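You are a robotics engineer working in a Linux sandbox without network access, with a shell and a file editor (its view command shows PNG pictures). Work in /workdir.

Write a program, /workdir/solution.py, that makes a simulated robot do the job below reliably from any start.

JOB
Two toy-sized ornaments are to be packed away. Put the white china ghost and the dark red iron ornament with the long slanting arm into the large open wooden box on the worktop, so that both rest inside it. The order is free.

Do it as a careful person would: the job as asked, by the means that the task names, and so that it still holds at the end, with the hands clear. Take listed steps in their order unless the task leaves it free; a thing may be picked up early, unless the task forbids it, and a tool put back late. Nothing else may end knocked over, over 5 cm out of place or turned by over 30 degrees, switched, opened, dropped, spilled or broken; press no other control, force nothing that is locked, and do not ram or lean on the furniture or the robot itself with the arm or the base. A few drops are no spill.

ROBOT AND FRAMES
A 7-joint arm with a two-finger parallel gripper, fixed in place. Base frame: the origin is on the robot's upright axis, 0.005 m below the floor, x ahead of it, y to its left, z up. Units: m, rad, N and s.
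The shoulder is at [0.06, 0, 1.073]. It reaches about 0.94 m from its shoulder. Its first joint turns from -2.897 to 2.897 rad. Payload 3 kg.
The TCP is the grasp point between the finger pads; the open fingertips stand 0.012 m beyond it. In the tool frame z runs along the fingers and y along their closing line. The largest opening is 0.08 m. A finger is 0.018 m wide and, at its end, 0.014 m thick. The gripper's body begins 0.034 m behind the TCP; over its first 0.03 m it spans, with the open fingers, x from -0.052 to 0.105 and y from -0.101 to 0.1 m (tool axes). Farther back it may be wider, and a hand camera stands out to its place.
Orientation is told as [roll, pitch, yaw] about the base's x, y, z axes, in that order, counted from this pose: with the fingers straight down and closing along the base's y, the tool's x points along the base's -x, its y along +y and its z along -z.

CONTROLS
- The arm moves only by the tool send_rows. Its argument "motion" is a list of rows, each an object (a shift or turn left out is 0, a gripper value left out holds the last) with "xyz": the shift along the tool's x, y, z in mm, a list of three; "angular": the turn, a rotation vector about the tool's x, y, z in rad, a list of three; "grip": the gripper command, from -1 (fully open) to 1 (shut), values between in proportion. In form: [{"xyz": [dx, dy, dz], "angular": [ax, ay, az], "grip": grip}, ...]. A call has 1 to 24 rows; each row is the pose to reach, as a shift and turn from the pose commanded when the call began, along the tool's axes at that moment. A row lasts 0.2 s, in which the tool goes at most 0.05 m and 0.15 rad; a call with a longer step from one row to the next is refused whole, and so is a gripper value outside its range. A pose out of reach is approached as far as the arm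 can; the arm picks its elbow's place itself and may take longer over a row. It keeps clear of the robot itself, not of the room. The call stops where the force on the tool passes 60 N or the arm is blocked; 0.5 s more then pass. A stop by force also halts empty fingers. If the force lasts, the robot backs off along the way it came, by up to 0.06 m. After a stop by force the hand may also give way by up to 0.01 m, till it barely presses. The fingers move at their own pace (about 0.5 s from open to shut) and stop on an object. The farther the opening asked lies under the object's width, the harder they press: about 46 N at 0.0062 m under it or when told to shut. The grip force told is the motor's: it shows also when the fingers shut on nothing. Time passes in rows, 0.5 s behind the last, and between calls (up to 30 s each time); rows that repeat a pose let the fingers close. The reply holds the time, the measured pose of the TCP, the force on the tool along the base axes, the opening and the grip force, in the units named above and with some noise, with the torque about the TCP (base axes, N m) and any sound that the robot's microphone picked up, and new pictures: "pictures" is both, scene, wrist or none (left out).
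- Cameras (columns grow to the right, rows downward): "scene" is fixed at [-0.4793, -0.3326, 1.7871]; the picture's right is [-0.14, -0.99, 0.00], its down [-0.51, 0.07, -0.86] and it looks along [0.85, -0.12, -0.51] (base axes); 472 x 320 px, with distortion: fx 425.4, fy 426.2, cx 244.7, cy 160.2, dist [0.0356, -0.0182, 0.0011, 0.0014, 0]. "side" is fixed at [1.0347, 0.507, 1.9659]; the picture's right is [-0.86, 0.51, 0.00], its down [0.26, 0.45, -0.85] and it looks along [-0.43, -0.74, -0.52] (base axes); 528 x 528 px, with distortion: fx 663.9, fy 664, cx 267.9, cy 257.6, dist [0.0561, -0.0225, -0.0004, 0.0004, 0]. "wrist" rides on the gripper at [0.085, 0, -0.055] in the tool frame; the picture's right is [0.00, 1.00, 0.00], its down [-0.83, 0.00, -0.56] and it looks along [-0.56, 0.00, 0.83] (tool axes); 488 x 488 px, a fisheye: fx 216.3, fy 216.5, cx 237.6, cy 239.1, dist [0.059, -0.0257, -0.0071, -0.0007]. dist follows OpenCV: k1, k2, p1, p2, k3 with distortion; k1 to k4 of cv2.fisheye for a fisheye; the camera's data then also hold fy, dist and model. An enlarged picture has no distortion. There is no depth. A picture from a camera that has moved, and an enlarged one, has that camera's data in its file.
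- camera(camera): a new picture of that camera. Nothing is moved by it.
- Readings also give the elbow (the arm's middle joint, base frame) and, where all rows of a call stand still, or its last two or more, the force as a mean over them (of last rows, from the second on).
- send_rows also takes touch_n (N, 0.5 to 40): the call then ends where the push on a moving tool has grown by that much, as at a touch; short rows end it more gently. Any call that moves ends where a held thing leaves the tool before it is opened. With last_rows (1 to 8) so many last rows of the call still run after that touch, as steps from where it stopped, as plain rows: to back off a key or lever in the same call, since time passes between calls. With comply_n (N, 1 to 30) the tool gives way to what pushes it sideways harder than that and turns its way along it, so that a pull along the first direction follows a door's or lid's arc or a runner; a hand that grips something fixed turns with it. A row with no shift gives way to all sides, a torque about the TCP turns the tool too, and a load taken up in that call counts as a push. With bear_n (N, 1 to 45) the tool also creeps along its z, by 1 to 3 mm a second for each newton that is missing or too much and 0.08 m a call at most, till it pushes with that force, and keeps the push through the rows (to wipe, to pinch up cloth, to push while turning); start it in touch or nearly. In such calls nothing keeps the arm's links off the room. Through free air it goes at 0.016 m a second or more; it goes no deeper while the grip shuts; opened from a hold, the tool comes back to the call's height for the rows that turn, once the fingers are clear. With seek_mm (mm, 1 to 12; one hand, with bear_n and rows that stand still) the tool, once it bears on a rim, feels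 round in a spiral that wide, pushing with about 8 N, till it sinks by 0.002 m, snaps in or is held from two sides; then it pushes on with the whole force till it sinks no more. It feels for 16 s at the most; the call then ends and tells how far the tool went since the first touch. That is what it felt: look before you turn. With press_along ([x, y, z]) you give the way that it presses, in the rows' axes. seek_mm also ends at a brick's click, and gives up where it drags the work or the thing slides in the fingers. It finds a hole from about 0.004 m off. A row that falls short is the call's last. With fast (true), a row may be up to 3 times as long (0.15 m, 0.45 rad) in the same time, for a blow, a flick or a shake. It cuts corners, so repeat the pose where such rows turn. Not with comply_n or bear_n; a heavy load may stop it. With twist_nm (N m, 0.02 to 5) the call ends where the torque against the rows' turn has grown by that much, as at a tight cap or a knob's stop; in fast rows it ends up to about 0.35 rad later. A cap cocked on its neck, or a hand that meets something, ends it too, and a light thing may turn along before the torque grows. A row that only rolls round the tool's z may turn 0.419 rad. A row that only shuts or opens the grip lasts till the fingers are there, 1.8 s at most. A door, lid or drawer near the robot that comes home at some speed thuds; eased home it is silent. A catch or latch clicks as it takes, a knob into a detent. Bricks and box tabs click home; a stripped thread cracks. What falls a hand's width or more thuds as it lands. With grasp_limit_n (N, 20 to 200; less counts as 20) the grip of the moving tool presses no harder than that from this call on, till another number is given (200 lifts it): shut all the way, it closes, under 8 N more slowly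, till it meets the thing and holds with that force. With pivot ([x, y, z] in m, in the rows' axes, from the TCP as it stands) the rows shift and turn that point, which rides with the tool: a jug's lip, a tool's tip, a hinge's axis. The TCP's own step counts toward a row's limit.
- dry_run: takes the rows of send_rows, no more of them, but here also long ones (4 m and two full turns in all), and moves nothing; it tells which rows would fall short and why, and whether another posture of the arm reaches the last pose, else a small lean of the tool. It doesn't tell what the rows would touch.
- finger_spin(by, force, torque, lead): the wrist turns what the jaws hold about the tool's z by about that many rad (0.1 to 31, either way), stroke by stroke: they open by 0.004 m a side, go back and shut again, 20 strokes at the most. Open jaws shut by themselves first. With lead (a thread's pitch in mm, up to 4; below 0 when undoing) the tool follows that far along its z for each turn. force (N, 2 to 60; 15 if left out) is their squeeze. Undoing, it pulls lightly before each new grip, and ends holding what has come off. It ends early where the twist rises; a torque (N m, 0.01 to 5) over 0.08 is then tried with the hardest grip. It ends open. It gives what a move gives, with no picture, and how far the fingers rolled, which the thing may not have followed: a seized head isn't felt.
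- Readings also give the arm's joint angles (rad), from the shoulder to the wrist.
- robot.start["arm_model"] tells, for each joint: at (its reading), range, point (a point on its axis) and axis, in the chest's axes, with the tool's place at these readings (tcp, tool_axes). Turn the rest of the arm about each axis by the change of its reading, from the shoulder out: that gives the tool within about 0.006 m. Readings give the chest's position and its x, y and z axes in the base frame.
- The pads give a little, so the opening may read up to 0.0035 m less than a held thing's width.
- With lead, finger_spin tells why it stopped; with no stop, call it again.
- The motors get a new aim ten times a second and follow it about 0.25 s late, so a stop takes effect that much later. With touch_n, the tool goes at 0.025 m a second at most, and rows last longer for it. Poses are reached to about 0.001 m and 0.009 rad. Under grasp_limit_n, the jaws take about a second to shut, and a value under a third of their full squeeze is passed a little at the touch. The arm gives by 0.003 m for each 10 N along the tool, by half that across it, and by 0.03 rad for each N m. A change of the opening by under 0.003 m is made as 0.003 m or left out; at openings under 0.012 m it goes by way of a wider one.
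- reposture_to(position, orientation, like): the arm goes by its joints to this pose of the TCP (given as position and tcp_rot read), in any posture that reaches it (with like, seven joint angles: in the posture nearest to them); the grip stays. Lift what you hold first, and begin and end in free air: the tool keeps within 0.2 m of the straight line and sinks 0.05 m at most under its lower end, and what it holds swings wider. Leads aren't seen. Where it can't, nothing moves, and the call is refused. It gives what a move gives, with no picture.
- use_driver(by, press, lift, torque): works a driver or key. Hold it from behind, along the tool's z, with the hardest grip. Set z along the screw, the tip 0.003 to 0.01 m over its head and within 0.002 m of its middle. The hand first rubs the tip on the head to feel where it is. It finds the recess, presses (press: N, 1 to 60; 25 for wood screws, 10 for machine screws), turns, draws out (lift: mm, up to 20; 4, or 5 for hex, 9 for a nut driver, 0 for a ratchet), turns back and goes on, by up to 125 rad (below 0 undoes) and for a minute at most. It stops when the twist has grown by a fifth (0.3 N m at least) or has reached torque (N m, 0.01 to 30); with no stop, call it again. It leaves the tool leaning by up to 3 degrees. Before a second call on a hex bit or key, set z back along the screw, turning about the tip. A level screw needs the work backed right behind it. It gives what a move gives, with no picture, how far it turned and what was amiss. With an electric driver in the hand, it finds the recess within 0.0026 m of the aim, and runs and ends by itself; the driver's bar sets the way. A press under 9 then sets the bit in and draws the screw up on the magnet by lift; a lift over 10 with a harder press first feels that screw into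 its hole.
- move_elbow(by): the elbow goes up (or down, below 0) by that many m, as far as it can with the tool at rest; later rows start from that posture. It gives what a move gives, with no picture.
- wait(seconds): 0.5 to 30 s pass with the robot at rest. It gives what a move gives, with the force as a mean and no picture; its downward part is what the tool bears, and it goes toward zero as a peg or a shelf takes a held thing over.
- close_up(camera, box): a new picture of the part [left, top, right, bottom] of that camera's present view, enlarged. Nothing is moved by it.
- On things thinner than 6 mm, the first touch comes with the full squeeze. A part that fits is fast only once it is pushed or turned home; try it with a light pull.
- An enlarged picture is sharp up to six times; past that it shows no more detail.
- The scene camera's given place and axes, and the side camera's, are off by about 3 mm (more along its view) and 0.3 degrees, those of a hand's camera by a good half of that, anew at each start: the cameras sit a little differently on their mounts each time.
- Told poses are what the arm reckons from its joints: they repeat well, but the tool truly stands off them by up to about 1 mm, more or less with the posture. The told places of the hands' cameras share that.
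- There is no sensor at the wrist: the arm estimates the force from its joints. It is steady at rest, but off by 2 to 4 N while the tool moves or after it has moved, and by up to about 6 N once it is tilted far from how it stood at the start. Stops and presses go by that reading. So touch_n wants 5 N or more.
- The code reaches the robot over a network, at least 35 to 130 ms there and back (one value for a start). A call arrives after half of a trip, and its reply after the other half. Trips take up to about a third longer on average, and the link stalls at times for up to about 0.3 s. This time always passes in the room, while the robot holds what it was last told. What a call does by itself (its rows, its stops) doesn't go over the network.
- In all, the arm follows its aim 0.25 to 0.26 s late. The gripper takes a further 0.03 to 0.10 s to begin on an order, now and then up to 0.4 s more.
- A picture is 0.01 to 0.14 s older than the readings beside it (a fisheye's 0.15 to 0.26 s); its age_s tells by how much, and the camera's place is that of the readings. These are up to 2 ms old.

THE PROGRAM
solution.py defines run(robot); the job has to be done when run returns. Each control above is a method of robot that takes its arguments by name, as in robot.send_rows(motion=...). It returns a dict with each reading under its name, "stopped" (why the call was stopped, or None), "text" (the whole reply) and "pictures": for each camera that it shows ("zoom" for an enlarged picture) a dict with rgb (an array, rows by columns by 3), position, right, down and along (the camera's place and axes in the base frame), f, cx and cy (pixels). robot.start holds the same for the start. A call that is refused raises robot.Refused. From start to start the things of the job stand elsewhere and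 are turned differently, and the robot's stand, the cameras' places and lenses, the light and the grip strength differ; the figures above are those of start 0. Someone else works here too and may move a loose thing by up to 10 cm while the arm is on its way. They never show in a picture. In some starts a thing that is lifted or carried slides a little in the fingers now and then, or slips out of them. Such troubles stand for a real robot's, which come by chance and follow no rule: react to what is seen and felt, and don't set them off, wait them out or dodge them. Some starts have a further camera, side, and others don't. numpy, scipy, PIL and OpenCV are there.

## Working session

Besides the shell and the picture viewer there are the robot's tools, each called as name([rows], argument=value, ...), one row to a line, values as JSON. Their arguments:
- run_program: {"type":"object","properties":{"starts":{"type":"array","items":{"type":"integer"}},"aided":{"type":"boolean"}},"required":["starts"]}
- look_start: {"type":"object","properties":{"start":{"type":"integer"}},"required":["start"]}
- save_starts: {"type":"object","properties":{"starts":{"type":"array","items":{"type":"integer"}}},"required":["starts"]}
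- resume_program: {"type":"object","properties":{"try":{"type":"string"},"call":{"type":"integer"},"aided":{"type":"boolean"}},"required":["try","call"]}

Start 0 reads:
time: 0.0
position: [0.3261, -0.0819, 1.4691]
tcp_rot: [0.0, 0.002, -0.002]
force: [0.0, 0.0, 0.0]
wrist_torque: [0.0, 0.0, 0.0]
width: 0.08
grasp_force: 0.0
joint angles: [0.009, -0.508, -0.15, 1.461, -0.089, 2.183, -0.173]
elbow: [-0.0221, -0.0129, 1.3889]
chest position: [-0.0, 0.0001, 1.0728]
chest axes: [[1.0, 0.0, 0.0], [0.0, 1.0, 0.0], [0.0, 0.0, 1.0]]
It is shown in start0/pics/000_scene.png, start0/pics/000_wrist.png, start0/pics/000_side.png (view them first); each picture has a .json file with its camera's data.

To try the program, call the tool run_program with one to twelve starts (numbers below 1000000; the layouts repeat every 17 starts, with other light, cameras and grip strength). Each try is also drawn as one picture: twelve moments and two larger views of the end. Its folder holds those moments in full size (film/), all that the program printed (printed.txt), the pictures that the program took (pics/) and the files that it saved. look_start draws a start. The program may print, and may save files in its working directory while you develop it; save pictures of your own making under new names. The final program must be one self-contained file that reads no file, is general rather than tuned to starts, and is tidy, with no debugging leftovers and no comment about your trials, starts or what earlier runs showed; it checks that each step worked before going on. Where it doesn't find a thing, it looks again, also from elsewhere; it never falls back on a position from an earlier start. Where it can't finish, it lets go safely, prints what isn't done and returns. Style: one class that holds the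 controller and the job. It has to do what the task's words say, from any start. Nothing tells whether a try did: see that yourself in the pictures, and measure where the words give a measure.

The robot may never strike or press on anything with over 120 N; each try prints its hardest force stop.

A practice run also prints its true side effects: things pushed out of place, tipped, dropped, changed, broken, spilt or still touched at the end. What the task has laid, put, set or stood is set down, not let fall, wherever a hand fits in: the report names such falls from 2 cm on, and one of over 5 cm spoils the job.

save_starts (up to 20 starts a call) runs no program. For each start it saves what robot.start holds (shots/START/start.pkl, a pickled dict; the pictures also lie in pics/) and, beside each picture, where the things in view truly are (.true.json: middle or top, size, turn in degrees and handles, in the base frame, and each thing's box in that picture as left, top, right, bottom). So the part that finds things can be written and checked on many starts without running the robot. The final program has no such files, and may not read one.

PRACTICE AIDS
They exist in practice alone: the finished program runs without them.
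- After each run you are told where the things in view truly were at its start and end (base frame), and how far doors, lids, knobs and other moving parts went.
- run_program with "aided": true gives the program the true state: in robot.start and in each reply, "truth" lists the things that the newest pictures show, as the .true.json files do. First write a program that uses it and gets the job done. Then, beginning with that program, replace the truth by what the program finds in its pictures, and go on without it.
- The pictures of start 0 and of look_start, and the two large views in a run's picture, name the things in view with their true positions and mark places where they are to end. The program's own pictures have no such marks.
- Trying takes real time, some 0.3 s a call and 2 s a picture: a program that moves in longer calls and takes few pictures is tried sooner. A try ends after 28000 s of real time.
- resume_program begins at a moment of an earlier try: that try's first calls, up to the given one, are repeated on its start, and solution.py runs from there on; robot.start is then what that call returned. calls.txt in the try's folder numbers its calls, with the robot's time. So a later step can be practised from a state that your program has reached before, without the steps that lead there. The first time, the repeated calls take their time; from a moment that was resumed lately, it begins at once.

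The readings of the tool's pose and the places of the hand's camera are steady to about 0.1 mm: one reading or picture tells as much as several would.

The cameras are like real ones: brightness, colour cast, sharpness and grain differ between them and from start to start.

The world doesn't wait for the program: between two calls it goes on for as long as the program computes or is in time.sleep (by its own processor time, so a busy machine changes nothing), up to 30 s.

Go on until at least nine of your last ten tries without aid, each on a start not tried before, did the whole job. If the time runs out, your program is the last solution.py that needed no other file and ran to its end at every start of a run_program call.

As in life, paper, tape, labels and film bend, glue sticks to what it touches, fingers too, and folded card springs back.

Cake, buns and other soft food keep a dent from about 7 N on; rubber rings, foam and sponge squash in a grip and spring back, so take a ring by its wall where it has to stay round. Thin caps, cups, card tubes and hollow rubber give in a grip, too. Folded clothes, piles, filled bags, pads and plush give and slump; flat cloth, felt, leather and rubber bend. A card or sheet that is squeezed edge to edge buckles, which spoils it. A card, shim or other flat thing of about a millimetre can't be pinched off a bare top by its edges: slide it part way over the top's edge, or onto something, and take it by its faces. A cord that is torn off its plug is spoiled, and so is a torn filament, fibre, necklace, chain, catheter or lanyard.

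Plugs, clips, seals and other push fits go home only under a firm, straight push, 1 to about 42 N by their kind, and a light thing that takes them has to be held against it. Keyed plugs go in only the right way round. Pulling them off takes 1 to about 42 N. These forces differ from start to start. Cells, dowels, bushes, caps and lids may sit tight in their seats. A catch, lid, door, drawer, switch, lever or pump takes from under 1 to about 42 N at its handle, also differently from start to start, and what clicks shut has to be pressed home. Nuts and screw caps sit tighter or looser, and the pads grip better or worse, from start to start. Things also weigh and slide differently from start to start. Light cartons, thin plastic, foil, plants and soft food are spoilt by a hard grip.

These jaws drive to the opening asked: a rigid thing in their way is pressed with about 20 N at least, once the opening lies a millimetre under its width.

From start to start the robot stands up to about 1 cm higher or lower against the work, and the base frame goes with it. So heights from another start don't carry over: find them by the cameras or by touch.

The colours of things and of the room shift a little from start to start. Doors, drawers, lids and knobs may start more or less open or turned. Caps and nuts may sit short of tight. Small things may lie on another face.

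```bash
cd /workdir; ls -laR . | head -50; cat start0/pics/*.json; nproc; free -g; python3 -c "import sys,cv2,scipy,numpy;print(sys.version,cv2.__version__,scipy.__version__,numpy.__version__)"; pip list 2>/dev/null
```

```text
.:
total 16
drwxr-xr-x  4 agent agent 4096 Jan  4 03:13 .
drwxr-xr-x 22 root  root  4096 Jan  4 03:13 ..
drwxr-xr-x  2 agent agent 4096 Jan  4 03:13 pics
drwxr-xr-x  3 agent agent 4096 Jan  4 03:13 start0

./pics:
total 8
drwxr-xr-x 2 agent agent 4096 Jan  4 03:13 .
drwxr-xr-x 4 agent agent 4096 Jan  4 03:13 ..

./start0:
total 12
drwxr-xr-x 3 agent agent 4096 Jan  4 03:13 .
drwxr-xr-x 4 agent agent 4096 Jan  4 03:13 ..
drwxr-xr-x 2 agent agent 4096 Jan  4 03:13 pics

./start0/pics:
total 944
drwxr-xr-x 2 agent agent   4096 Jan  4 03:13 .
drwxr-xr-x 3 agent agent   4096 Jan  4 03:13 ..
-rw-r--r-- 1 agent agent    279 Jan  1  1970 000_scene.json
-rw-r--r-- 1 agent agent 246221 Jan  1  1970 000_scene.png
-rw-r--r-- 1 agent agent    276 Jan  1  1970 000_side.json
-rw-r--r-- 1 agent agent 406753 Jan  1  1970 000_side.png
-rw-r--r-- 1 agent agent    272 Jan  1  1970 000_wrist.json
-rw-r--r-- 1 agent agent 283424 Jan  1  1970 000_wrist.png
{"position": [-0.4793, -0.3326, 1.7871], "right": [-0.1363, -0.9907, 0.0], "down": [-0.5097, 0.0701, -0.8575], "along": [0.8495, -0.1169, -0.5145], "f": 425.4, "cx": 244.7, "cy": 160.2, "fy": 426.2, "dist": [0.0356, -0.0182, 0.0011, 0.0014, 0], "model": "radial", "age_s": 0.043}{"position": [1.0347, 0.507, 1.9659], "right": [-0.8617, 0.5074, 0.0], "down": [0.2645, 0.4493, -0.8533], "along": [-0.4329, -0.7353, -0.5214], "f": 663.9, "cx": 267.9, "cy": 257.6, "fy": 664.0, "dist": [0.0561, -0.0225, -0.0004, 0.0004, 0], "model": "radial", "age_s": 0.027}{"position": [0.2421, -0.0815, 1.5229], "right": [0.0012, 1.0, 0.0006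], "down": [0.8264, -0.0014, 0.563], "along": [0.563, -0.0002, -0.8264], "f": 216.3, "cx": 237.6, "cy": 239.1, "fy": 216.5, "dist": [0.059, -0.0257, -0.0071, -0.0007], "model": "fisheye", "age_s": 0.225}2
               total        used        free      shared  buff/cache   available
Mem:               3           0           3           0           0           3
Swap:              0           0           0
3.13.15 (main, Aug  5 2026, 12:25:43) [GCC 15.3.0] 4.12.0 1.16.1 2.3.5
```

View /workdir/start0/pics/000_scene.png

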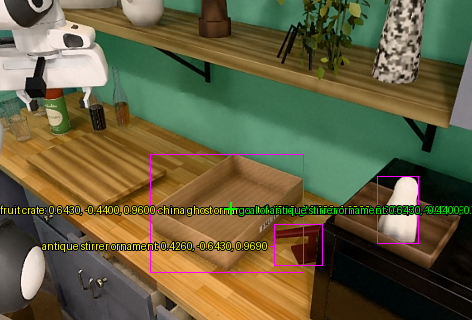

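View /workdir/start0/pics/000_wrist.png

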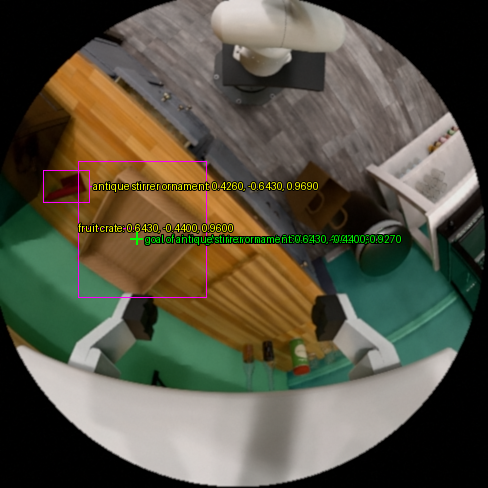

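View /workdir/start0/pics/000_side.png

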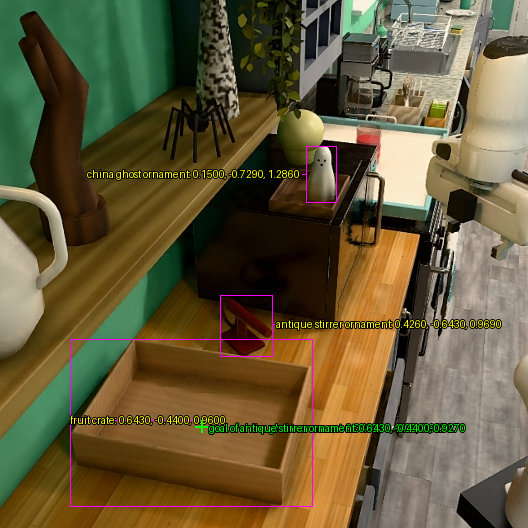

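save_starts(starts=[0,1,2,3,4,5,6,7,8,9,10,11,12,13,14,15,16])

```text
shots/0: start.pkl, pics/000_scene.true.json, pics/000_wrist.true.json, pics/000_side.true.json
shots/1: start.pkl, pics/000_scene.true.json, pics/000_wrist.true.json, pics/000_side.true.json
shots/2: start.pkl, pics/000_scene.true.json, pics/000_wrist.true.json, pics/000_side.true.json
shots/3: start.pkl, pics/000_scene.true.json, pics/000_wrist.true.json, pics/000_side.true.json
shots/4: start.pkl, pics/000_scene.true.json, pics/000_wrist.true.json, pics/000_side.true.json
shots/5: start.pkl, pics/000_scene.true.json, pics/000_wrist.true.json, pics/000_side.true.json
shots/6: start.pkl, pics/000_scene.true.json, pics/000_wrist.true.json, pics/000_side.true.json
shots/7: start.pkl, pics/000_scene.true.json, pics/000_wrist.true.json, pics/000_side.true.json
shots/8: start.pkl, pics/000_scene.true.json, pics/000_wrist.true.json, pics/000_side.true.json
shots/9: start.pkl, pics/000_scene.true.json, pics/000_wrist.true.json, pics/000_side.true.json
shots/10: start.pkl, pics/000_scene.true.json, pics/000_wrist.true.json, pics/000_side.true.json
shots/11: start.pkl, pics/000_scene.true.json, pics/000_wrist.true.json, pics/000_side.true.json
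shots/12: start.pkl, pics/000_scene.true.json, pics/000_wrist.true.json, pics/000_side.true.json
shots/13: start.pkl, pics/000_scene.true.json, pics/000_wrist.true.json, pics/000_side.true.json
shots/14: start.pkl, pics/000_scene.true.json, pics/000_wrist.true.json, pics/000_side.true.json
shots/15: start.pkl, pics/000_scene.true.json, pics/000_wrist.true.json, pics/000_side.true.json
shots/16: start.pkl, pics/000_scene.true.json, pics/000_wrist.true.json, pics/000_side.true.json
```

```bash
cd /workdir; ls shots/0 shots/0/pics; cat shots/0/pics/000_scene.true.json; echo; python3 -c "
import pickle
s=pickle.load(open('shots/0/start.pkl','rb'))
for k,v in s.items():
    if k=='pictures':
        for c,p in v.items():
            print(c,{a:(b if a!='rgb' else b.shape) for a,b in p.items()})
    else: print(k,v)
"
python3 -c "
import pickle,json,numpy as np
for i in range(17):
    s=pickle.load(open(f'shots/{i}/start.pkl','rb'))
    print(i,s['position'],s['tcp_rot'],{c:(p['rgb'].shape,np.round(p['position'],2).tolist(),round(p['f'])) for c,p in s['pictures'].items()})
    seen={}
    for c in s['pictures']:
        t=json.load(open(f'shots/{i}/pics/000_{c}.true.json'))
        print('  ',c,t if i<0 else '')
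"
```

```text
shots/0:
pics
start.pkl

shots/0/pics:
000_scene.json
000_scene.png
000_scene.true.json
000_side.json
000_side.png
000_side.true.json
000_wrist.json
000_wrist.png
000_wrist.true.json
{"time_s": 0.0, "things": [{"name": "china ghost ornament", "centre": [0.15, -0.729, 1.286], "size": [0.072, 0.072, 0.13], "yaw": -160.0, "tilt": 0, "foot_top_z": [1.221, 1.351], "box": [377, 176, 418, 243]}, {"name": "fruit crate", "centre": [0.643, -0.44, 0.96], "size": [0.42, 0.3, 0.09], "yaw": -44.0, "tilt": 0, "foot_top_z": [0.915, 1.005], "box": [150, 154, 303, 272]}, {"name": "antique stirrer ornament", "centre": [0.426, -0.643, 0.969], "size": [0.07, 0.207, 0.108], "yaw": -174.0, "tilt": 0, "foot_top_z": [0.915, 1.023], "box": [274, 224, 322, 265]}]}
stopped None
text time: 0.0
position: [0.3261, -0.0819, 1.4691]
tcp_rot: [0.0, 0.002, -0.002]
force: [0.0, 0.0, 0.0]
wrist_torque: [0.0, 0.0, 0.0]
width: 0.08
grasp_force: 0.0
joint angles: [0.009, -0.508, -0.15, 1.461, -0.089, 2.183, -0.173]
elbow: [-0.0221, -0.0129, 1.3889]
chest position: [-0.0, 0.0001, 1.0728]
chest axes: [[1.0, 0.0, 0.0], [0.0, 1.0, 0.0], [0.0, 0.0, 1.0]]
time 0.0
position [0.3261, -0.0819, 1.4691]
tcp_rot [0.0, 0.002, -0.002]
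force [0.0, 0.0, 0.0]
wrist_torque [0.0, 0.0, 0.0]
width 0.08
grasp_force 0.0
joint angles [0.009, -0.508, -0.15, 1.461, -0.089, 2.183, -0.173]
elbow [-0.0221, -0.0129, 1.3889]
chest position [-0.0, 0.0001, 1.0728]
chest axes [[1.0, 0.0, 0.0], [0.0, 1.0, 0.0], [0.0, 0.0, 1.0]]
scene {'position': array([-0.4793, -0.3326,  1.7871]), 'right': array([-0.1363, -0.9907,  0.    ]), 'down': array([-0.5097,  0.0701, -0.8575]), 'along': array([ 0.8495, -0.1169, -0.5145]), 'f': 425.4, 'cx': 244.7, 'cy': 160.2, 'fy': 426.2, 'dist': array([ 0.0356, -0.0182,  0.0011,  0.0014,  0.    ]), 'model': 'radial', 'age_s': 0.043, 'rgb': (320, 472, 3)}
wrist {'position': array([ 0.2421, -0.0815,  1.5229]), 'right': array([1.2e-03, 1.0e+00, 6.0e-04]), 'down': array([ 0.8264, -0.0014,  0.563 ]), 'along': array([ 5.630e-01, -2.000e-04, -8.264e-01]), 'f': 216.3, 'cx': 237.6, 'cy': 239.1, 'fy': 216.5, 'dist': array([ 0.059 , -0.0257, -0.0071, -0.0007]), 'model': 'fisheye', 'age_s': 0.225, 'rgb': (488, 488, 3)}
side {'position': array([1.0347, 0.507 , 1.9659]), 'right': array([-0.8617,  0.5074,  0.    ]), 'down': array([ 0.2645,  0.4493, -0.8533]), 'along': array([-0.4329, -0.7353, -0.5214]), 'f': 663.9, 'cx': 267.9, 'cy': 257.6, 'fy': 664.0, 'dist': array([ 0.0561, -0.0225, -0.0004,  0.0004,  0.    ]), 'model': 'radial', 'age_s': 0.027, 'rgb': (528, 528, 3)}
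arm_model {'at': [0.00908, -0.50789, -0.1501, 1.46136, -0.08971, 2.18288, -0.17244], 'range': [[-2.86234, 2.86234], [-1.72788, 1.72788], [-2.86234, 2.86234], [0.10472, 3.03687], [-2.86234, 2.86234], [-0.57596, 3.12414], [-3.64774, 2.07694]], 'point': [[0.06, 0.0, 0.0], [0.06, 0.0, 0.0], [-0.0937, -0.0014, 0.2761], [-0.0223, -0.0131, 0.3158], [0.2399, -0.0664, 0.6033], [0.2399, -0.0664, 0.6033], [0.3264, -0.0817, 0.4962]], 'axis': [[0.0, 0.0, 1.0], [-0.0091, 1.0, 0.0], [-0.4864, -0.0044, 0.8737], [0.1217, 0.9899, 0.0727], [0.8069, -0.1413, 0.5735], [0.1729, 0.9849, -0.0006], [-0.0015, -0.0003, -1.0]], 'slides': [False, False, False, False, False, False, False], 'tcp': [0.3262, -0.0817, 0.3962], 'tool_axes': [[-1.0, 0.0013, 0.0015], [0.0013, 1.0, -0.0003], [-0.0015, -0.0003, -1.0]]}
0 [0.3261, -0.0819, 1.4691] [0.0, 0.002, -0.002] {'scene': ((320, 472, 3), [-0.48, -0.33, 1.79], 425), 'wrist': ((488, 488, 3), [0.24, -0.08, 1.52], 216), 'side': ((528, 528, 3), [1.03, 0.51, 1.97], 664)}
   scene 
   wrist 
   side 
1 [0.323, -0.1964, 1.4549] [0.0, 0.0, 0.0] {'scene': ((320, 472, 3), [0.16, 0.69, 1.86], 280), 'wrist': ((488, 488, 3), [0.24, -0.2, 1.51], 216), 'side': ((528, 528, 3), [-0.11, 1.23, 2.31], 712)}
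   scene 
   wrist 
   side 
2 [0.3346, 0.0261, 1.5009] [0.0, 0.0, 0.0] {'scene': ((320, 472, 3), [-0.39, 0.6, 1.93], 324), 'wrist': ((488, 488, 3), [0.25, 0.03, 1.55], 216), 'side': ((528, 528, 3), [-0.67, 1.14, 1.82], 674)}
   scene 
   wrist 
   side 
3 [0.1573, 0.2968, 1.4546] [0.0, 0.0, 0.0] {'scene': ((320, 472, 3), [-0.75, 0.91, 2.08], 435), 'wrist': ((488, 488, 3), [0.07, 0.3, 1.51], 216), 'side': ((528, 528, 3), [0.49, -0.32, 1.88], 656)}
   scene 
   wrist 
   side 
4 [0.3014, 0.1463, 1.4775] [0.002, 0.0, 0.003] {'scene': ((320, 472, 3), [0.5, 0.88, 1.99], 350), 'wrist': ((488, 488, 3), [0.22, 0.15, 1.53], 216), 'side': ((528, 528, 3), [0.19, -0.41, 1.99], 579)}
   scene 
   wrist 
   side 
5 [0.2206, 0.2534, 1.4776] [0.0, 0.0, 0.0] {'scene': ((320, 472, 3), [-0.56, 0.54, 1.81], 314), 'wrist': ((488, 488, 3), [0.14, 0.25, 1.53], 216), 'side': ((528, 528, 3), [-1.19, 0.59, 2.23], 712)}
   scene 
   wrist 
   side 
6 [0.31, 0.1292, 1.4852] [0.002, 0.002, -0.002] {'scene': ((320, 472, 3), [-0.29, 0.72, 2.04], 346), 'wrist': ((488, 488, 3), [0.23, 0.13, 1.54], 216), 'side': ((528, 528, 3), [-1.02, 0.71, 1.53], 704)}
   scene 
   wrist 
   side 
7 [0.1827, 0.2819, 1.4999] [0.0, 0.0, -0.005] {'scene': ((320, 472, 3), [-0.37, 0.97, 1.87], 392), 'wrist': ((488, 488, 3), [0.1, 0.28, 1.55], 216), 'side': ((528, 528, 3), [0.6, -1.05, 2.29], 712)}
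   scene 
   wrist 
   side 
8 [0.38, -0.1559, 1.4217] [0.0, 0.0, 0.0] {'scene': ((320, 472, 3), [-0.0, 0.94, 2.26], 402), 'wrist': ((488, 488, 3), [0.3, -0.16, 1.48], 216), 'side': ((528, 528, 3), [0.33, 1.37, 1.84], 712)}
   scene 
   wrist 
   side 
9 [0.2379, 0.2379, 1.4859] [0.0, 0.002, -0.004] {'scene': ((320, 472, 3), [-0.53, 0.83, 2.21], 414), 'wrist': ((488, 488, 3), [0.15, 0.24, 1.54], 216), 'side': ((528, 528, 3), [0.32, -0.84, 1.68], 712)}
   scene 
   wrist 
   side 
10 [0.1287, -0.3997, 1.4131] [-0.002, 0.0, 0.0] {'scene': ((320, 472, 3), [0.54, 0.84, 1.99], 435), 'wrist': ((488, 488, 3), [0.04, -0.4, 1.47], 216), 'side': ((528, 528, 3), [-0.79, -0.61, 1.7], 712)}
   scene 
   wrist 
   side 
11 [0.13, 0.366, 1.4254] [0.0, 0.0, 0.0] {'scene': ((320, 472, 3), [0.48, -0.62, 1.96], 435), 'wrist': ((488, 488, 3), [0.05, 0.37, 1.48], 216), 'side': ((528, 528, 3), [-1.25, 0.9, 2.16], 712)}
   scene 
   wrist 
   side 
12 [0.0594, 0.3311, 1.4083] [0.0, 0.0, -0.001] {'scene': ((320, 472, 3), [-0.28, 0.84, 1.88], 279), 'wrist': ((488, 488, 3), [-0.02, 0.33, 1.46], 216), 'side': ((528, 528, 3), [0.51, -0.39, 1.88], 529)}
   scene 
   wrist 
   side 
13 [0.2133, 0.2592, 1.4881] [0.0, 0.0, 0.0] {'scene': ((320, 472, 3), [-0.37, 0.72, 1.82], 281), 'wrist': ((488, 488, 3), [0.13, 0.26, 1.54], 216), 'side': ((528, 528, 3), [0.36, -0.85, 2.0], 712)}
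   scene 
   wrist 
   side 
14 [0.3758, 0.1539, 1.416] [0.0, 0.0, -0.003] {'scene': ((320, 472, 3), [-0.32, 0.79, 1.99], 349), 'wrist': ((488, 488, 3), [0.29, 0.15, 1.47], 216), 'side': ((528, 528, 3), [0.84, -0.32, 1.64], 651)}
   scene 
   wrist 
   side 
15 [0.2007, 0.3581, 1.4133] [0.0, 0.0, 0.0] {'scene': ((320, 472, 3), [-0.44, 0.66, 1.93], 294), 'wrist': ((488, 488, 3), [0.12, 0.36, 1.47], 216), 'side': ((528, 528, 3), [0.48, -0.29, 1.93], 574)}
   scene 
   wrist 
   side 
16 [0.4095, -0.2261, 1.4173] [-0.002, 0.0, 0.0] {'scene': ((320, 472, 3), [0.64, 0.95, 1.81], 322), 'wrist': ((488, 488, 3), [0.33, -0.23, 1.47], 216), 'side': ((528, 528, 3), [0.06, 1.47, 2.21], 712)}
   scene 
   wrist 
   side 
```

```bash
cd /workdir; mkdir -p dev viz; cat > dev/show.py <<'E'
import pickle,json,numpy as np,cv2,sys
def truth(i):
    s=pickle.load(open(f'/workdir/shots/{i}/start.pkl','rb'))
    seen={}
    for c in s['pictures']:
        t=json.load(open(f'/workdir/shots/{i}/pics/000_{c}.true.json'))
        for th in t['things']:
            seen.setdefault(th['name'],dict(th,cams=[]))['cams'].append(c)
    return s,seen
if __name__=='__main__':
  for i in range(17):
    s,seen=truth(i)
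    print(i)
    for n,t in sorted(seen.items()): print('  ',n,{k:v for k,v in t.items() if k not in('name','box')})
  for g in range(0,17,3):
    rows=[]
    for i in range(g,min(17,g+3)):
        s,_=truth(i)
        ims=[]
        for c in ['scene','side','wrist']:
            im=s['pictures'][c]['rgb']
            im=cv2.resize(im,(int(im.shape[1]*480/im.shape[0]),480),interpolation=cv2.INTER_CUBIC)
            ims.append(im)
        r=np.hstack(ims).copy()
        cv2.putText(r,str(i),(5,30),0,1,(255,255,0),2)
        rows.append(r)
    cv2.imwrite(f'viz/g{g}.png',np.vstack(rows)[...,::-1])
E
python3 dev/show.py
```

```text
0
   antique stirrer ornament {'centre': [0.426, -0.643, 0.969], 'size': [0.07, 0.207, 0.108], 'yaw': -174.0, 'tilt': 0, 'foot_top_z': [0.915, 1.023], 'cams': ['scene', 'wrist', 'side']}
   china ghost ornament {'centre': [0.15, -0.729, 1.286], 'size': [0.072, 0.072, 0.13], 'yaw': -160.0, 'tilt': 0, 'foot_top_z': [1.221, 1.351], 'cams': ['scene', 'wrist', 'side']}
   fruit crate {'centre': [0.643, -0.44, 0.96], 'size': [0.42, 0.3, 0.09], 'yaw': -44.0, 'tilt': 0, 'foot_top_z': [0.915, 1.005], 'cams': ['scene', 'wrist', 'side']}
1
   antique stirrer ornament {'centre': [0.58, -0.195, 0.964], 'size': [0.07, 0.207, 0.108], 'yaw': -86.0, 'tilt': 0, 'foot_top_z': [0.91, 1.018], 'cams': ['scene', 'wrist', 'side']}
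   birch cone ornament {'centre': [0.75, -0.263, 1.635], 'size': [0.1, 0.1, 0.36], 'yaw': 4.0, 'tilt': 0, 'foot_top_z': [1.455, 1.815], 'cams': ['scene', 'wrist', 'side']}
   china ghost ornament {'centre': [0.54, -0.421, 1.281], 'size': [0.072, 0.072, 0.13], 'yaw': -66.0, 'tilt': 0, 'foot_top_z': [1.216, 1.346], 'cams': ['scene', 'wrist', 'side']}
   fruit crate {'centre': [0.545, 0.155, 0.955], 'size': [0.42, 0.3, 0.09], 'yaw': -69.0, 'tilt': 0, 'foot_top_z': [0.91, 1.0], 'cams': ['scene', 'wrist', 'side']}
   iron spider ornament {'centre': [0.696, -0.066, 1.5], 'size': [0.124, 0.171, 0.093], 'yaw': 4.0, 'tilt': 0, 'foot_top_z': [1.453, 1.546], 'cams': ['scene', 'wrist', 'side']}
   little wooden tray {'centre': [0.569, -0.405, 1.225], 'size': [0.2, 0.16, 0.03], 'yaw': -86.0, 'tilt': 0, 'foot_top_z': [1.21, 1.24], 'cams': ['scene', 'wrist', 'side']}
2
   antique stirrer ornament {'centre': [0.608, 0.403, 0.963], 'size': [0.07, 0.207, 0.108], 'yaw': -55.0, 'tilt': 0, 'foot_top_z': [0.909, 1.017], 'cams': ['scene', 'wrist', 'side']}
   china ghost ornament {'centre': [0.692, 0.179, 1.28], 'size': [0.072, 0.072, 0.13], 'yaw': -58.0, 'tilt': 0, 'foot_top_z': [1.215, 1.345], 'cams': ['scene', 'wrist', 'side']}
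   fruit crate {'centre': [0.353, 0.636, 0.954], 'size': [0.42, 0.3, 0.09], 'yaw': 111.0, 'tilt': 0, 'foot_top_z': [0.909, 0.999], 'cams': ['scene', 'wrist', 'side']}
3
   antique stirrer ornament {'centre': [0.236, 0.297, 0.969], 'size': [0.07, 0.207, 0.108], 'yaw': 118.0, 'tilt': 0, 'foot_top_z': [0.915, 1.023], 'cams': ['scene', 'wrist', 'side']}
   birch cone ornament {'centre': [0.522, 0.515, 1.64], 'size': [0.1, 0.1, 0.36], 'yaw': 51.0, 'tilt': 0, 'foot_top_z': [1.46, 1.82], 'cams': ['scene', 'wrist', 'side']}
   china ghost ornament {'centre': [0.518, 0.319, 1.286], 'size': [0.072, 0.072, 0.13], 'yaw': 93.0, 'tilt': 0, 'foot_top_z': [1.221, 1.351], 'cams': ['scene', 'wrist', 'side']}
   fruit crate {'centre': [0.251, 0.67, 0.96], 'size': [0.42, 0.3, 0.09], 'yaw': -36.0, 'tilt': 0, 'foot_top_z': [0.915, 1.005], 'cams': ['scene', 'wrist', 'side']}
   iron spider ornament {'centre': [0.34, 0.608, 1.505], 'size': [0.124, 0.171, 0.093], 'yaw': 51.0, 'tilt': 0, 'foot_top_z': [1.458, 1.552], 'cams': ['scene', 'wrist', 'side']}
   little wooden tray {'centre': [0.505, 0.285, 1.23], 'size': [0.2, 0.16, 0.03], 'yaw': -39.0, 'tilt': 0, 'foot_top_z': [1.215, 1.245], 'cams': ['scene', 'wrist', 'side']}
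4
   antique stirrer ornament {'centre': [0.591, 0.054, 0.965], 'size': [0.07, 0.207, 0.108], 'yaw': -116.0, 'tilt': 0, 'foot_top_z': [0.911, 1.02], 'cams': ['scene', 'wrist', 'side']}
   china ghost ornament {'centre': [0.724, -0.185, 1.282], 'size': [0.072, 0.072, 0.13], 'yaw': -5.0, 'tilt': 0, 'foot_top_z': [1.217, 1.347], 'cams': ['scene', 'wrist', 'side']}
   fruit crate {'centre': [0.663, 0.388, 0.956], 'size': [0.42, 0.3, 0.09], 'yaw': 22.0, 'tilt': 0, 'foot_top_z': [0.911, 1.001], 'cams': ['scene', 'wrist', 'side']}
5
   antique stirrer ornament {'centre': [0.45, 0.535, 0.968], 'size': [0.07, 0.207, 0.108], 'yaw': -2.0, 'tilt': 0, 'foot_top_z': [0.913, 1.022], 'cams': ['scene', 'wrist', 'side']}
   china ghost ornament {'centre': [0.648, 0.491, 1.284], 'size': [0.072, 0.072, 0.13], 'yaw': 177.0, 'tilt': 0, 'foot_top_z': [1.219, 1.349], 'cams': ['scene', 'wrist', 'side']}
   fruit crate {'centre': [0.1, 0.481, 0.958], 'size': [0.42, 0.3, 0.09], 'yaw': -61.0, 'tilt': 0, 'foot_top_z': [0.913, 1.003], 'cams': ['scene', 'wrist', 'side']}
   iron spider ornament {'centre': [0.325, 0.654, 1.504], 'size': [0.124, 0.171, 0.093], 'yaw': 87.0, 'tilt': 0, 'foot_top_z': [1.457, 1.55], 'cams': ['scene', 'wrist', 'side']}
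6
   antique stirrer ornament {'centre': [0.511, 0.354, 0.955], 'size': [0.07, 0.207, 0.108], 'yaw': -55.0, 'tilt': 0, 'foot_top_z': [0.901, 1.009], 'cams': ['scene', 'wrist', 'side']}
   china ghost ornament {'centre': [0.645, 0.233, 1.272], 'size': [0.072, 0.072, 0.13], 'yaw': -23.0, 'tilt': 0, 'foot_top_z': [1.207, 1.337], 'cams': ['scene', 'wrist', 'side']}
   fruit crate {'centre': [0.166, 0.565, 0.946], 'size': [0.42, 0.3, 0.09], 'yaw': 175.0, 'tilt': 0, 'foot_top_z': [0.901, 0.991], 'cams': ['scene', 'wrist', 'side']}
   iron spider ornament {'centre': [0.49, 0.519, 1.491], 'size': [0.124, 0.171, 0.093], 'yaw': 49.0, 'tilt': 0, 'foot_top_z': [1.444, 1.538], 'cams': ['scene', 'wrist', 'side']}
   little wooden tray {'centre': [0.638, 0.188, 1.216], 'size': [0.2, 0.16, 0.03], 'yaw': -41.0, 'tilt': 0, 'foot_top_z': [1.201, 1.231], 'cams': ['scene', 'wrist', 'side']}
7
   antique stirrer ornament {'centre': [0.325, 0.232, 0.968], 'size': [0.07, 0.207, 0.108], 'yaw': -129.0, 'tilt': 0, 'foot_top_z': [0.913, 1.022], 'cams': ['scene', 'wrist', 'side']}
   china ghost ornament {'centre': [0.664, 0.251, 1.284], 'size': [0.072, 0.072, 0.13], 'yaw': -97.0, 'tilt': 0, 'foot_top_z': [1.219, 1.349], 'cams': ['scene', 'wrist', 'side']}
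   fruit crate {'centre': [0.361, 0.675, 0.958], 'size': [0.42, 0.3, 0.09], 'yaw': 11.0, 'tilt': 0, 'foot_top_z': [0.913, 1.003], 'cams': ['scene', 'wrist', 'side']}
   iron spider ornament {'centre': [0.531, 0.559, 1.504], 'size': [0.124, 0.171, 0.093], 'yaw': 44.0, 'tilt': 0, 'foot_top_z': [1.457, 1.55], 'cams': ['scene', 'wrist', 'side']}
8
   antique stirrer ornament {'centre': [0.481, -0.124, 0.969], 'size': [0.07, 0.207, 0.108], 'yaw': 169.0, 'tilt': 0, 'foot_top_z': [0.915, 1.023], 'cams': ['scene', 'wrist', 'side']}
   china ghost ornament {'centre': [0.692, -0.318, 1.286], 'size': [0.072, 0.072, 0.13], 'yaw': -70.0, 'tilt': 0, 'foot_top_z': [1.221, 1.351], 'cams': ['scene', 'wrist', 'side']}
   fruit crate {'centre': [0.647, 0.299, 0.96], 'size': [0.42, 0.3, 0.09], 'yaw': -56.0, 'tilt': 0, 'foot_top_z': [0.915, 1.005], 'cams': ['scene', 'wrist', 'side']}
   little wooden tray {'centre': [0.681, -0.297, 1.23], 'size': [0.2, 0.16, 0.03], 'yaw': -85.0, 'tilt': 0, 'foot_top_z': [1.215, 1.245], 'cams': ['scene', 'wrist', 'side']}
9
   antique stirrer ornament {'centre': [0.521, 0.36, 0.969], 'size': [0.07, 0.207, 0.108], 'yaw': 146.0, 'tilt': 0, 'foot_top_z': [0.915, 1.024], 'cams': ['scene', 'wrist', 'side']}
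   china ghost ornament {'centre': [0.655, 0.16, 1.286], 'size': [0.072, 0.072, 0.13], 'yaw': -61.0, 'tilt': 0, 'foot_top_z': [1.221, 1.351], 'cams': ['scene', 'wrist', 'side']}
   fruit crate {'centre': [0.323, 0.646, 0.96], 'size': [0.42, 0.3, 0.09], 'yaw': 168.0, 'tilt': 0, 'foot_top_z': [0.915, 1.005], 'cams': ['scene', 'wrist', 'side']}
   iron spider ornament {'centre': [0.556, 0.488, 1.505], 'size': [0.124, 0.171, 0.093], 'yaw': 40.0, 'tilt': 0, 'foot_top_z': [1.459, 1.552], 'cams': ['scene', 'wrist', 'side']}
10
   antique stirrer ornament {'centre': [0.44, -0.265, 0.96], 'size': [0.07, 0.207, 0.108], 'yaw': -56.0, 'tilt': 0, 'foot_top_z': [0.905, 1.014], 'cams': ['scene', 'wrist', 'side']}
   china ghost ornament {'centre': [0.275, -0.63, 1.276], 'size': [0.072, 0.072, 0.13], 'yaw': 153.0, 'tilt': 0, 'foot_top_z': [1.211, 1.341], 'cams': ['scene', 'wrist', 'side']}
   fruit crate {'centre': [0.791, -0.327, 0.95], 'size': [0.42, 0.3, 0.09], 'yaw': -130.0, 'tilt': 0, 'foot_top_z': [0.905, 0.995], 'cams': ['scene', 'wrist', 'side']}
   little wooden tray {'centre': [0.28, -0.631, 1.22], 'size': [0.2, 0.16, 0.03], 'yaw': -129.0, 'tilt': 0, 'foot_top_z': [1.205, 1.235], 'cams': ['scene', 'wrist', 'side']}
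   microwave door {'centre': [0.153, -0.637, 1.061], 'handles': [[0.008, -0.739, 1.06]], 'moves': 'turns', 'axis': [0.0, 0.0, -1.0], 'pivot': [0.273, -0.471, 1.005], 'now': 0.0, 'shut_open': [0.0, 100.0], 'cams': ['scene', 'wrist', 'side']}
11
   antique stirrer ornament {'centre': [0.332, 0.355, 0.973], 'size': [0.07, 0.207, 0.108], 'yaw': 44.0, 'tilt': 0, 'foot_top_z': [0.919, 1.027], 'cams': ['scene', 'wrist', 'side']}
   china ghost ornament {'centre': [0.601, 0.36, 1.29], 'size': [0.072, 0.072, 0.13], 'yaw': -94.0, 'tilt': 0, 'foot_top_z': [1.225, 1.355], 'cams': ['scene', 'wrist', 'side']}
   fruit crate {'centre': [0.252, 0.786, 0.964], 'size': [0.42, 0.3, 0.09], 'yaw': -36.0, 'tilt': 0, 'foot_top_z': [0.919, 1.009], 'cams': ['scene', 'wrist', 'side']}
12
   antique stirrer ornament {'centre': [0.478, 0.378, 0.956], 'size': [0.07, 0.207, 0.108], 'yaw': -36.0, 'tilt': 0, 'foot_top_z': [0.901, 1.01], 'cams': ['scene', 'wrist', 'side']}
   china ghost ornament {'centre': [0.678, 0.156, 1.272], 'size': [0.072, 0.072, 0.13], 'yaw': 22.0, 'tilt': 0, 'foot_top_z': [1.207, 1.337], 'cams': ['scene', 'wrist', 'side']}
   fruit crate {'centre': [0.21, 0.607, 0.946], 'size': [0.42, 0.3, 0.09], 'yaw': 49.0, 'tilt': 0, 'foot_top_z': [0.901, 0.991], 'cams': ['scene', 'wrist', 'side']}
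13
   antique stirrer ornament {'centre': [0.522, 0.113, 0.958], 'size': [0.07, 0.207, 0.108], 'yaw': -57.0, 'tilt': 0, 'foot_top_z': [0.903, 1.012], 'cams': ['scene', 'wrist', 'side']}
   china ghost ornament {'centre': [0.731, 0.075, 1.274], 'size': [0.072, 0.072, 0.13], 'yaw': 110.0, 'tilt': 0, 'foot_top_z': [1.209, 1.339], 'cams': ['scene', 'wrist', 'side']}
   fruit crate {'centre': [0.32, 0.558, 0.948], 'size': [0.42, 0.3, 0.09], 'yaw': -119.0, 'tilt': 0, 'foot_top_z': [0.903, 0.993], 'cams': ['scene', 'wrist', 'side']}
   iron spider ornament {'centre': [0.619, 0.392, 1.493], 'size': [0.124, 0.171, 0.093], 'yaw': 44.0, 'tilt': 0, 'foot_top_z': [1.447, 1.54], 'cams': ['scene', 'wrist', 'side']}
14
   antique stirrer ornament {'centre': [0.424, 0.313, 0.963], 'size': [0.07, 0.207, 0.108], 'yaw': -28.0, 'tilt': 0, 'foot_top_z': [0.909, 1.017], 'cams': ['scene', 'wrist', 'side']}
   china ghost ornament {'centre': [0.653, 0.317, 1.28], 'size': [0.072, 0.072, 0.13], 'yaw': -59.0, 'tilt': 0, 'foot_top_z': [1.215, 1.345], 'cams': ['scene', 'wrist', 'side']}
   fruit crate {'centre': [0.348, 0.734, 0.954], 'size': [0.42, 0.3, 0.09], 'yaw': 152.0, 'tilt': 0, 'foot_top_z': [0.909, 0.999], 'cams': ['scene', 'wrist', 'side']}
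   little wooden tray {'centre': [0.675, 0.266, 1.224], 'size': [0.2, 0.16, 0.03], 'yaw': -43.0, 'tilt': 0, 'foot_top_z': [1.209, 1.239], 'cams': ['scene', 'wrist', 'side']}
15
   antique stirrer ornament {'centre': [0.459, 0.322, 0.961], 'size': [0.07, 0.207, 0.108], 'yaw': 109.0, 'tilt': 0, 'foot_top_z': [0.906, 1.015], 'cams': ['scene', 'wrist', 'side']}
   china ghost ornament {'centre': [0.648, 0.245, 1.277], 'size': [0.072, 0.072, 0.13], 'yaw': 159.0, 'tilt': 0, 'foot_top_z': [1.212, 1.342], 'cams': ['scene', 'wrist', 'side']}
   fruit crate {'centre': [0.186, 0.701, 0.951], 'size': [0.42, 0.3, 0.09], 'yaw': -145.0, 'tilt': 0, 'foot_top_z': [0.906, 0.996], 'cams': ['scene', 'wrist', 'side']}
   iron spider ornament {'centre': [0.508, 0.547, 1.497], 'size': [0.124, 0.171, 0.093], 'yaw': 48.0, 'tilt': 0, 'foot_top_z': [1.45, 1.543], 'cams': ['scene', 'wrist', 'side']}
16
   antique stirrer ornament {'centre': [0.576, 0.096, 0.964], 'size': [0.07, 0.207, 0.108], 'yaw': 68.0, 'tilt': 0, 'foot_top_z': [0.91, 1.018], 'cams': ['scene', 'wrist', 'side']}
   birch cone ornament {'centre': [0.791, -0.187, 1.635], 'size': [0.1, 0.1, 0.36], 'yaw': -3.0, 'tilt': 0, 'foot_top_z': [1.455, 1.815], 'cams': ['scene', 'wrist', 'side']}
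   china ghost ornament {'centre': [0.573, -0.311, 1.281], 'size': [0.072, 0.072, 0.13], 'yaw': -144.0, 'tilt': 0, 'foot_top_z': [1.216, 1.346], 'cams': ['scene', 'wrist', 'side']}
   fruit crate {'centre': [0.751, 0.338, 0.955], 'size': [0.42, 0.3, 0.09], 'yaw': 175.0, 'tilt': 0, 'foot_top_z': [0.91, 1.0], 'cams': ['scene', 'wrist', 'side']}
   halloween skull ornament {'centre': [0.674, -0.541, 1.281], 'size': [0.132, 0.132, 0.142], 'yaw': -63.0, 'tilt': 0, 'foot_top_z': [1.21, 1.352], 'cams': ['scene', 'wrist', 'side']}
   iron spider ornament {'centre': [0.761, 0.015, 1.5], 'size': [0.124, 0.171, 0.093], 'yaw': -3.0, 'tilt': 0, 'foot_top_z': [1.453, 1.546], 'cams': ['scene', 'wrist', 'side']}
   little wooden tray {'centre': [0.595, -0.307, 1.225], 'size': [0.2, 0.16, 0.03], 'yaw': -93.0, 'tilt': 0, 'foot_top_z': [1.21, 1.24], 'cams': ['scene', 'wrist', 'side']}
   microwave door {'centre': [0.496, -0.387, 1.066], 'handles': [[0.438, -0.554, 1.065]], 'moves': 'turns', 'axis': [0.0, 0.0, -1.0], 'pivot': [0.496, -0.182, 1.01], 'now': 0.0, 'shut_open': [0.0, 100.0], 'cams': ['scene', 'wrist', 'side']}
```

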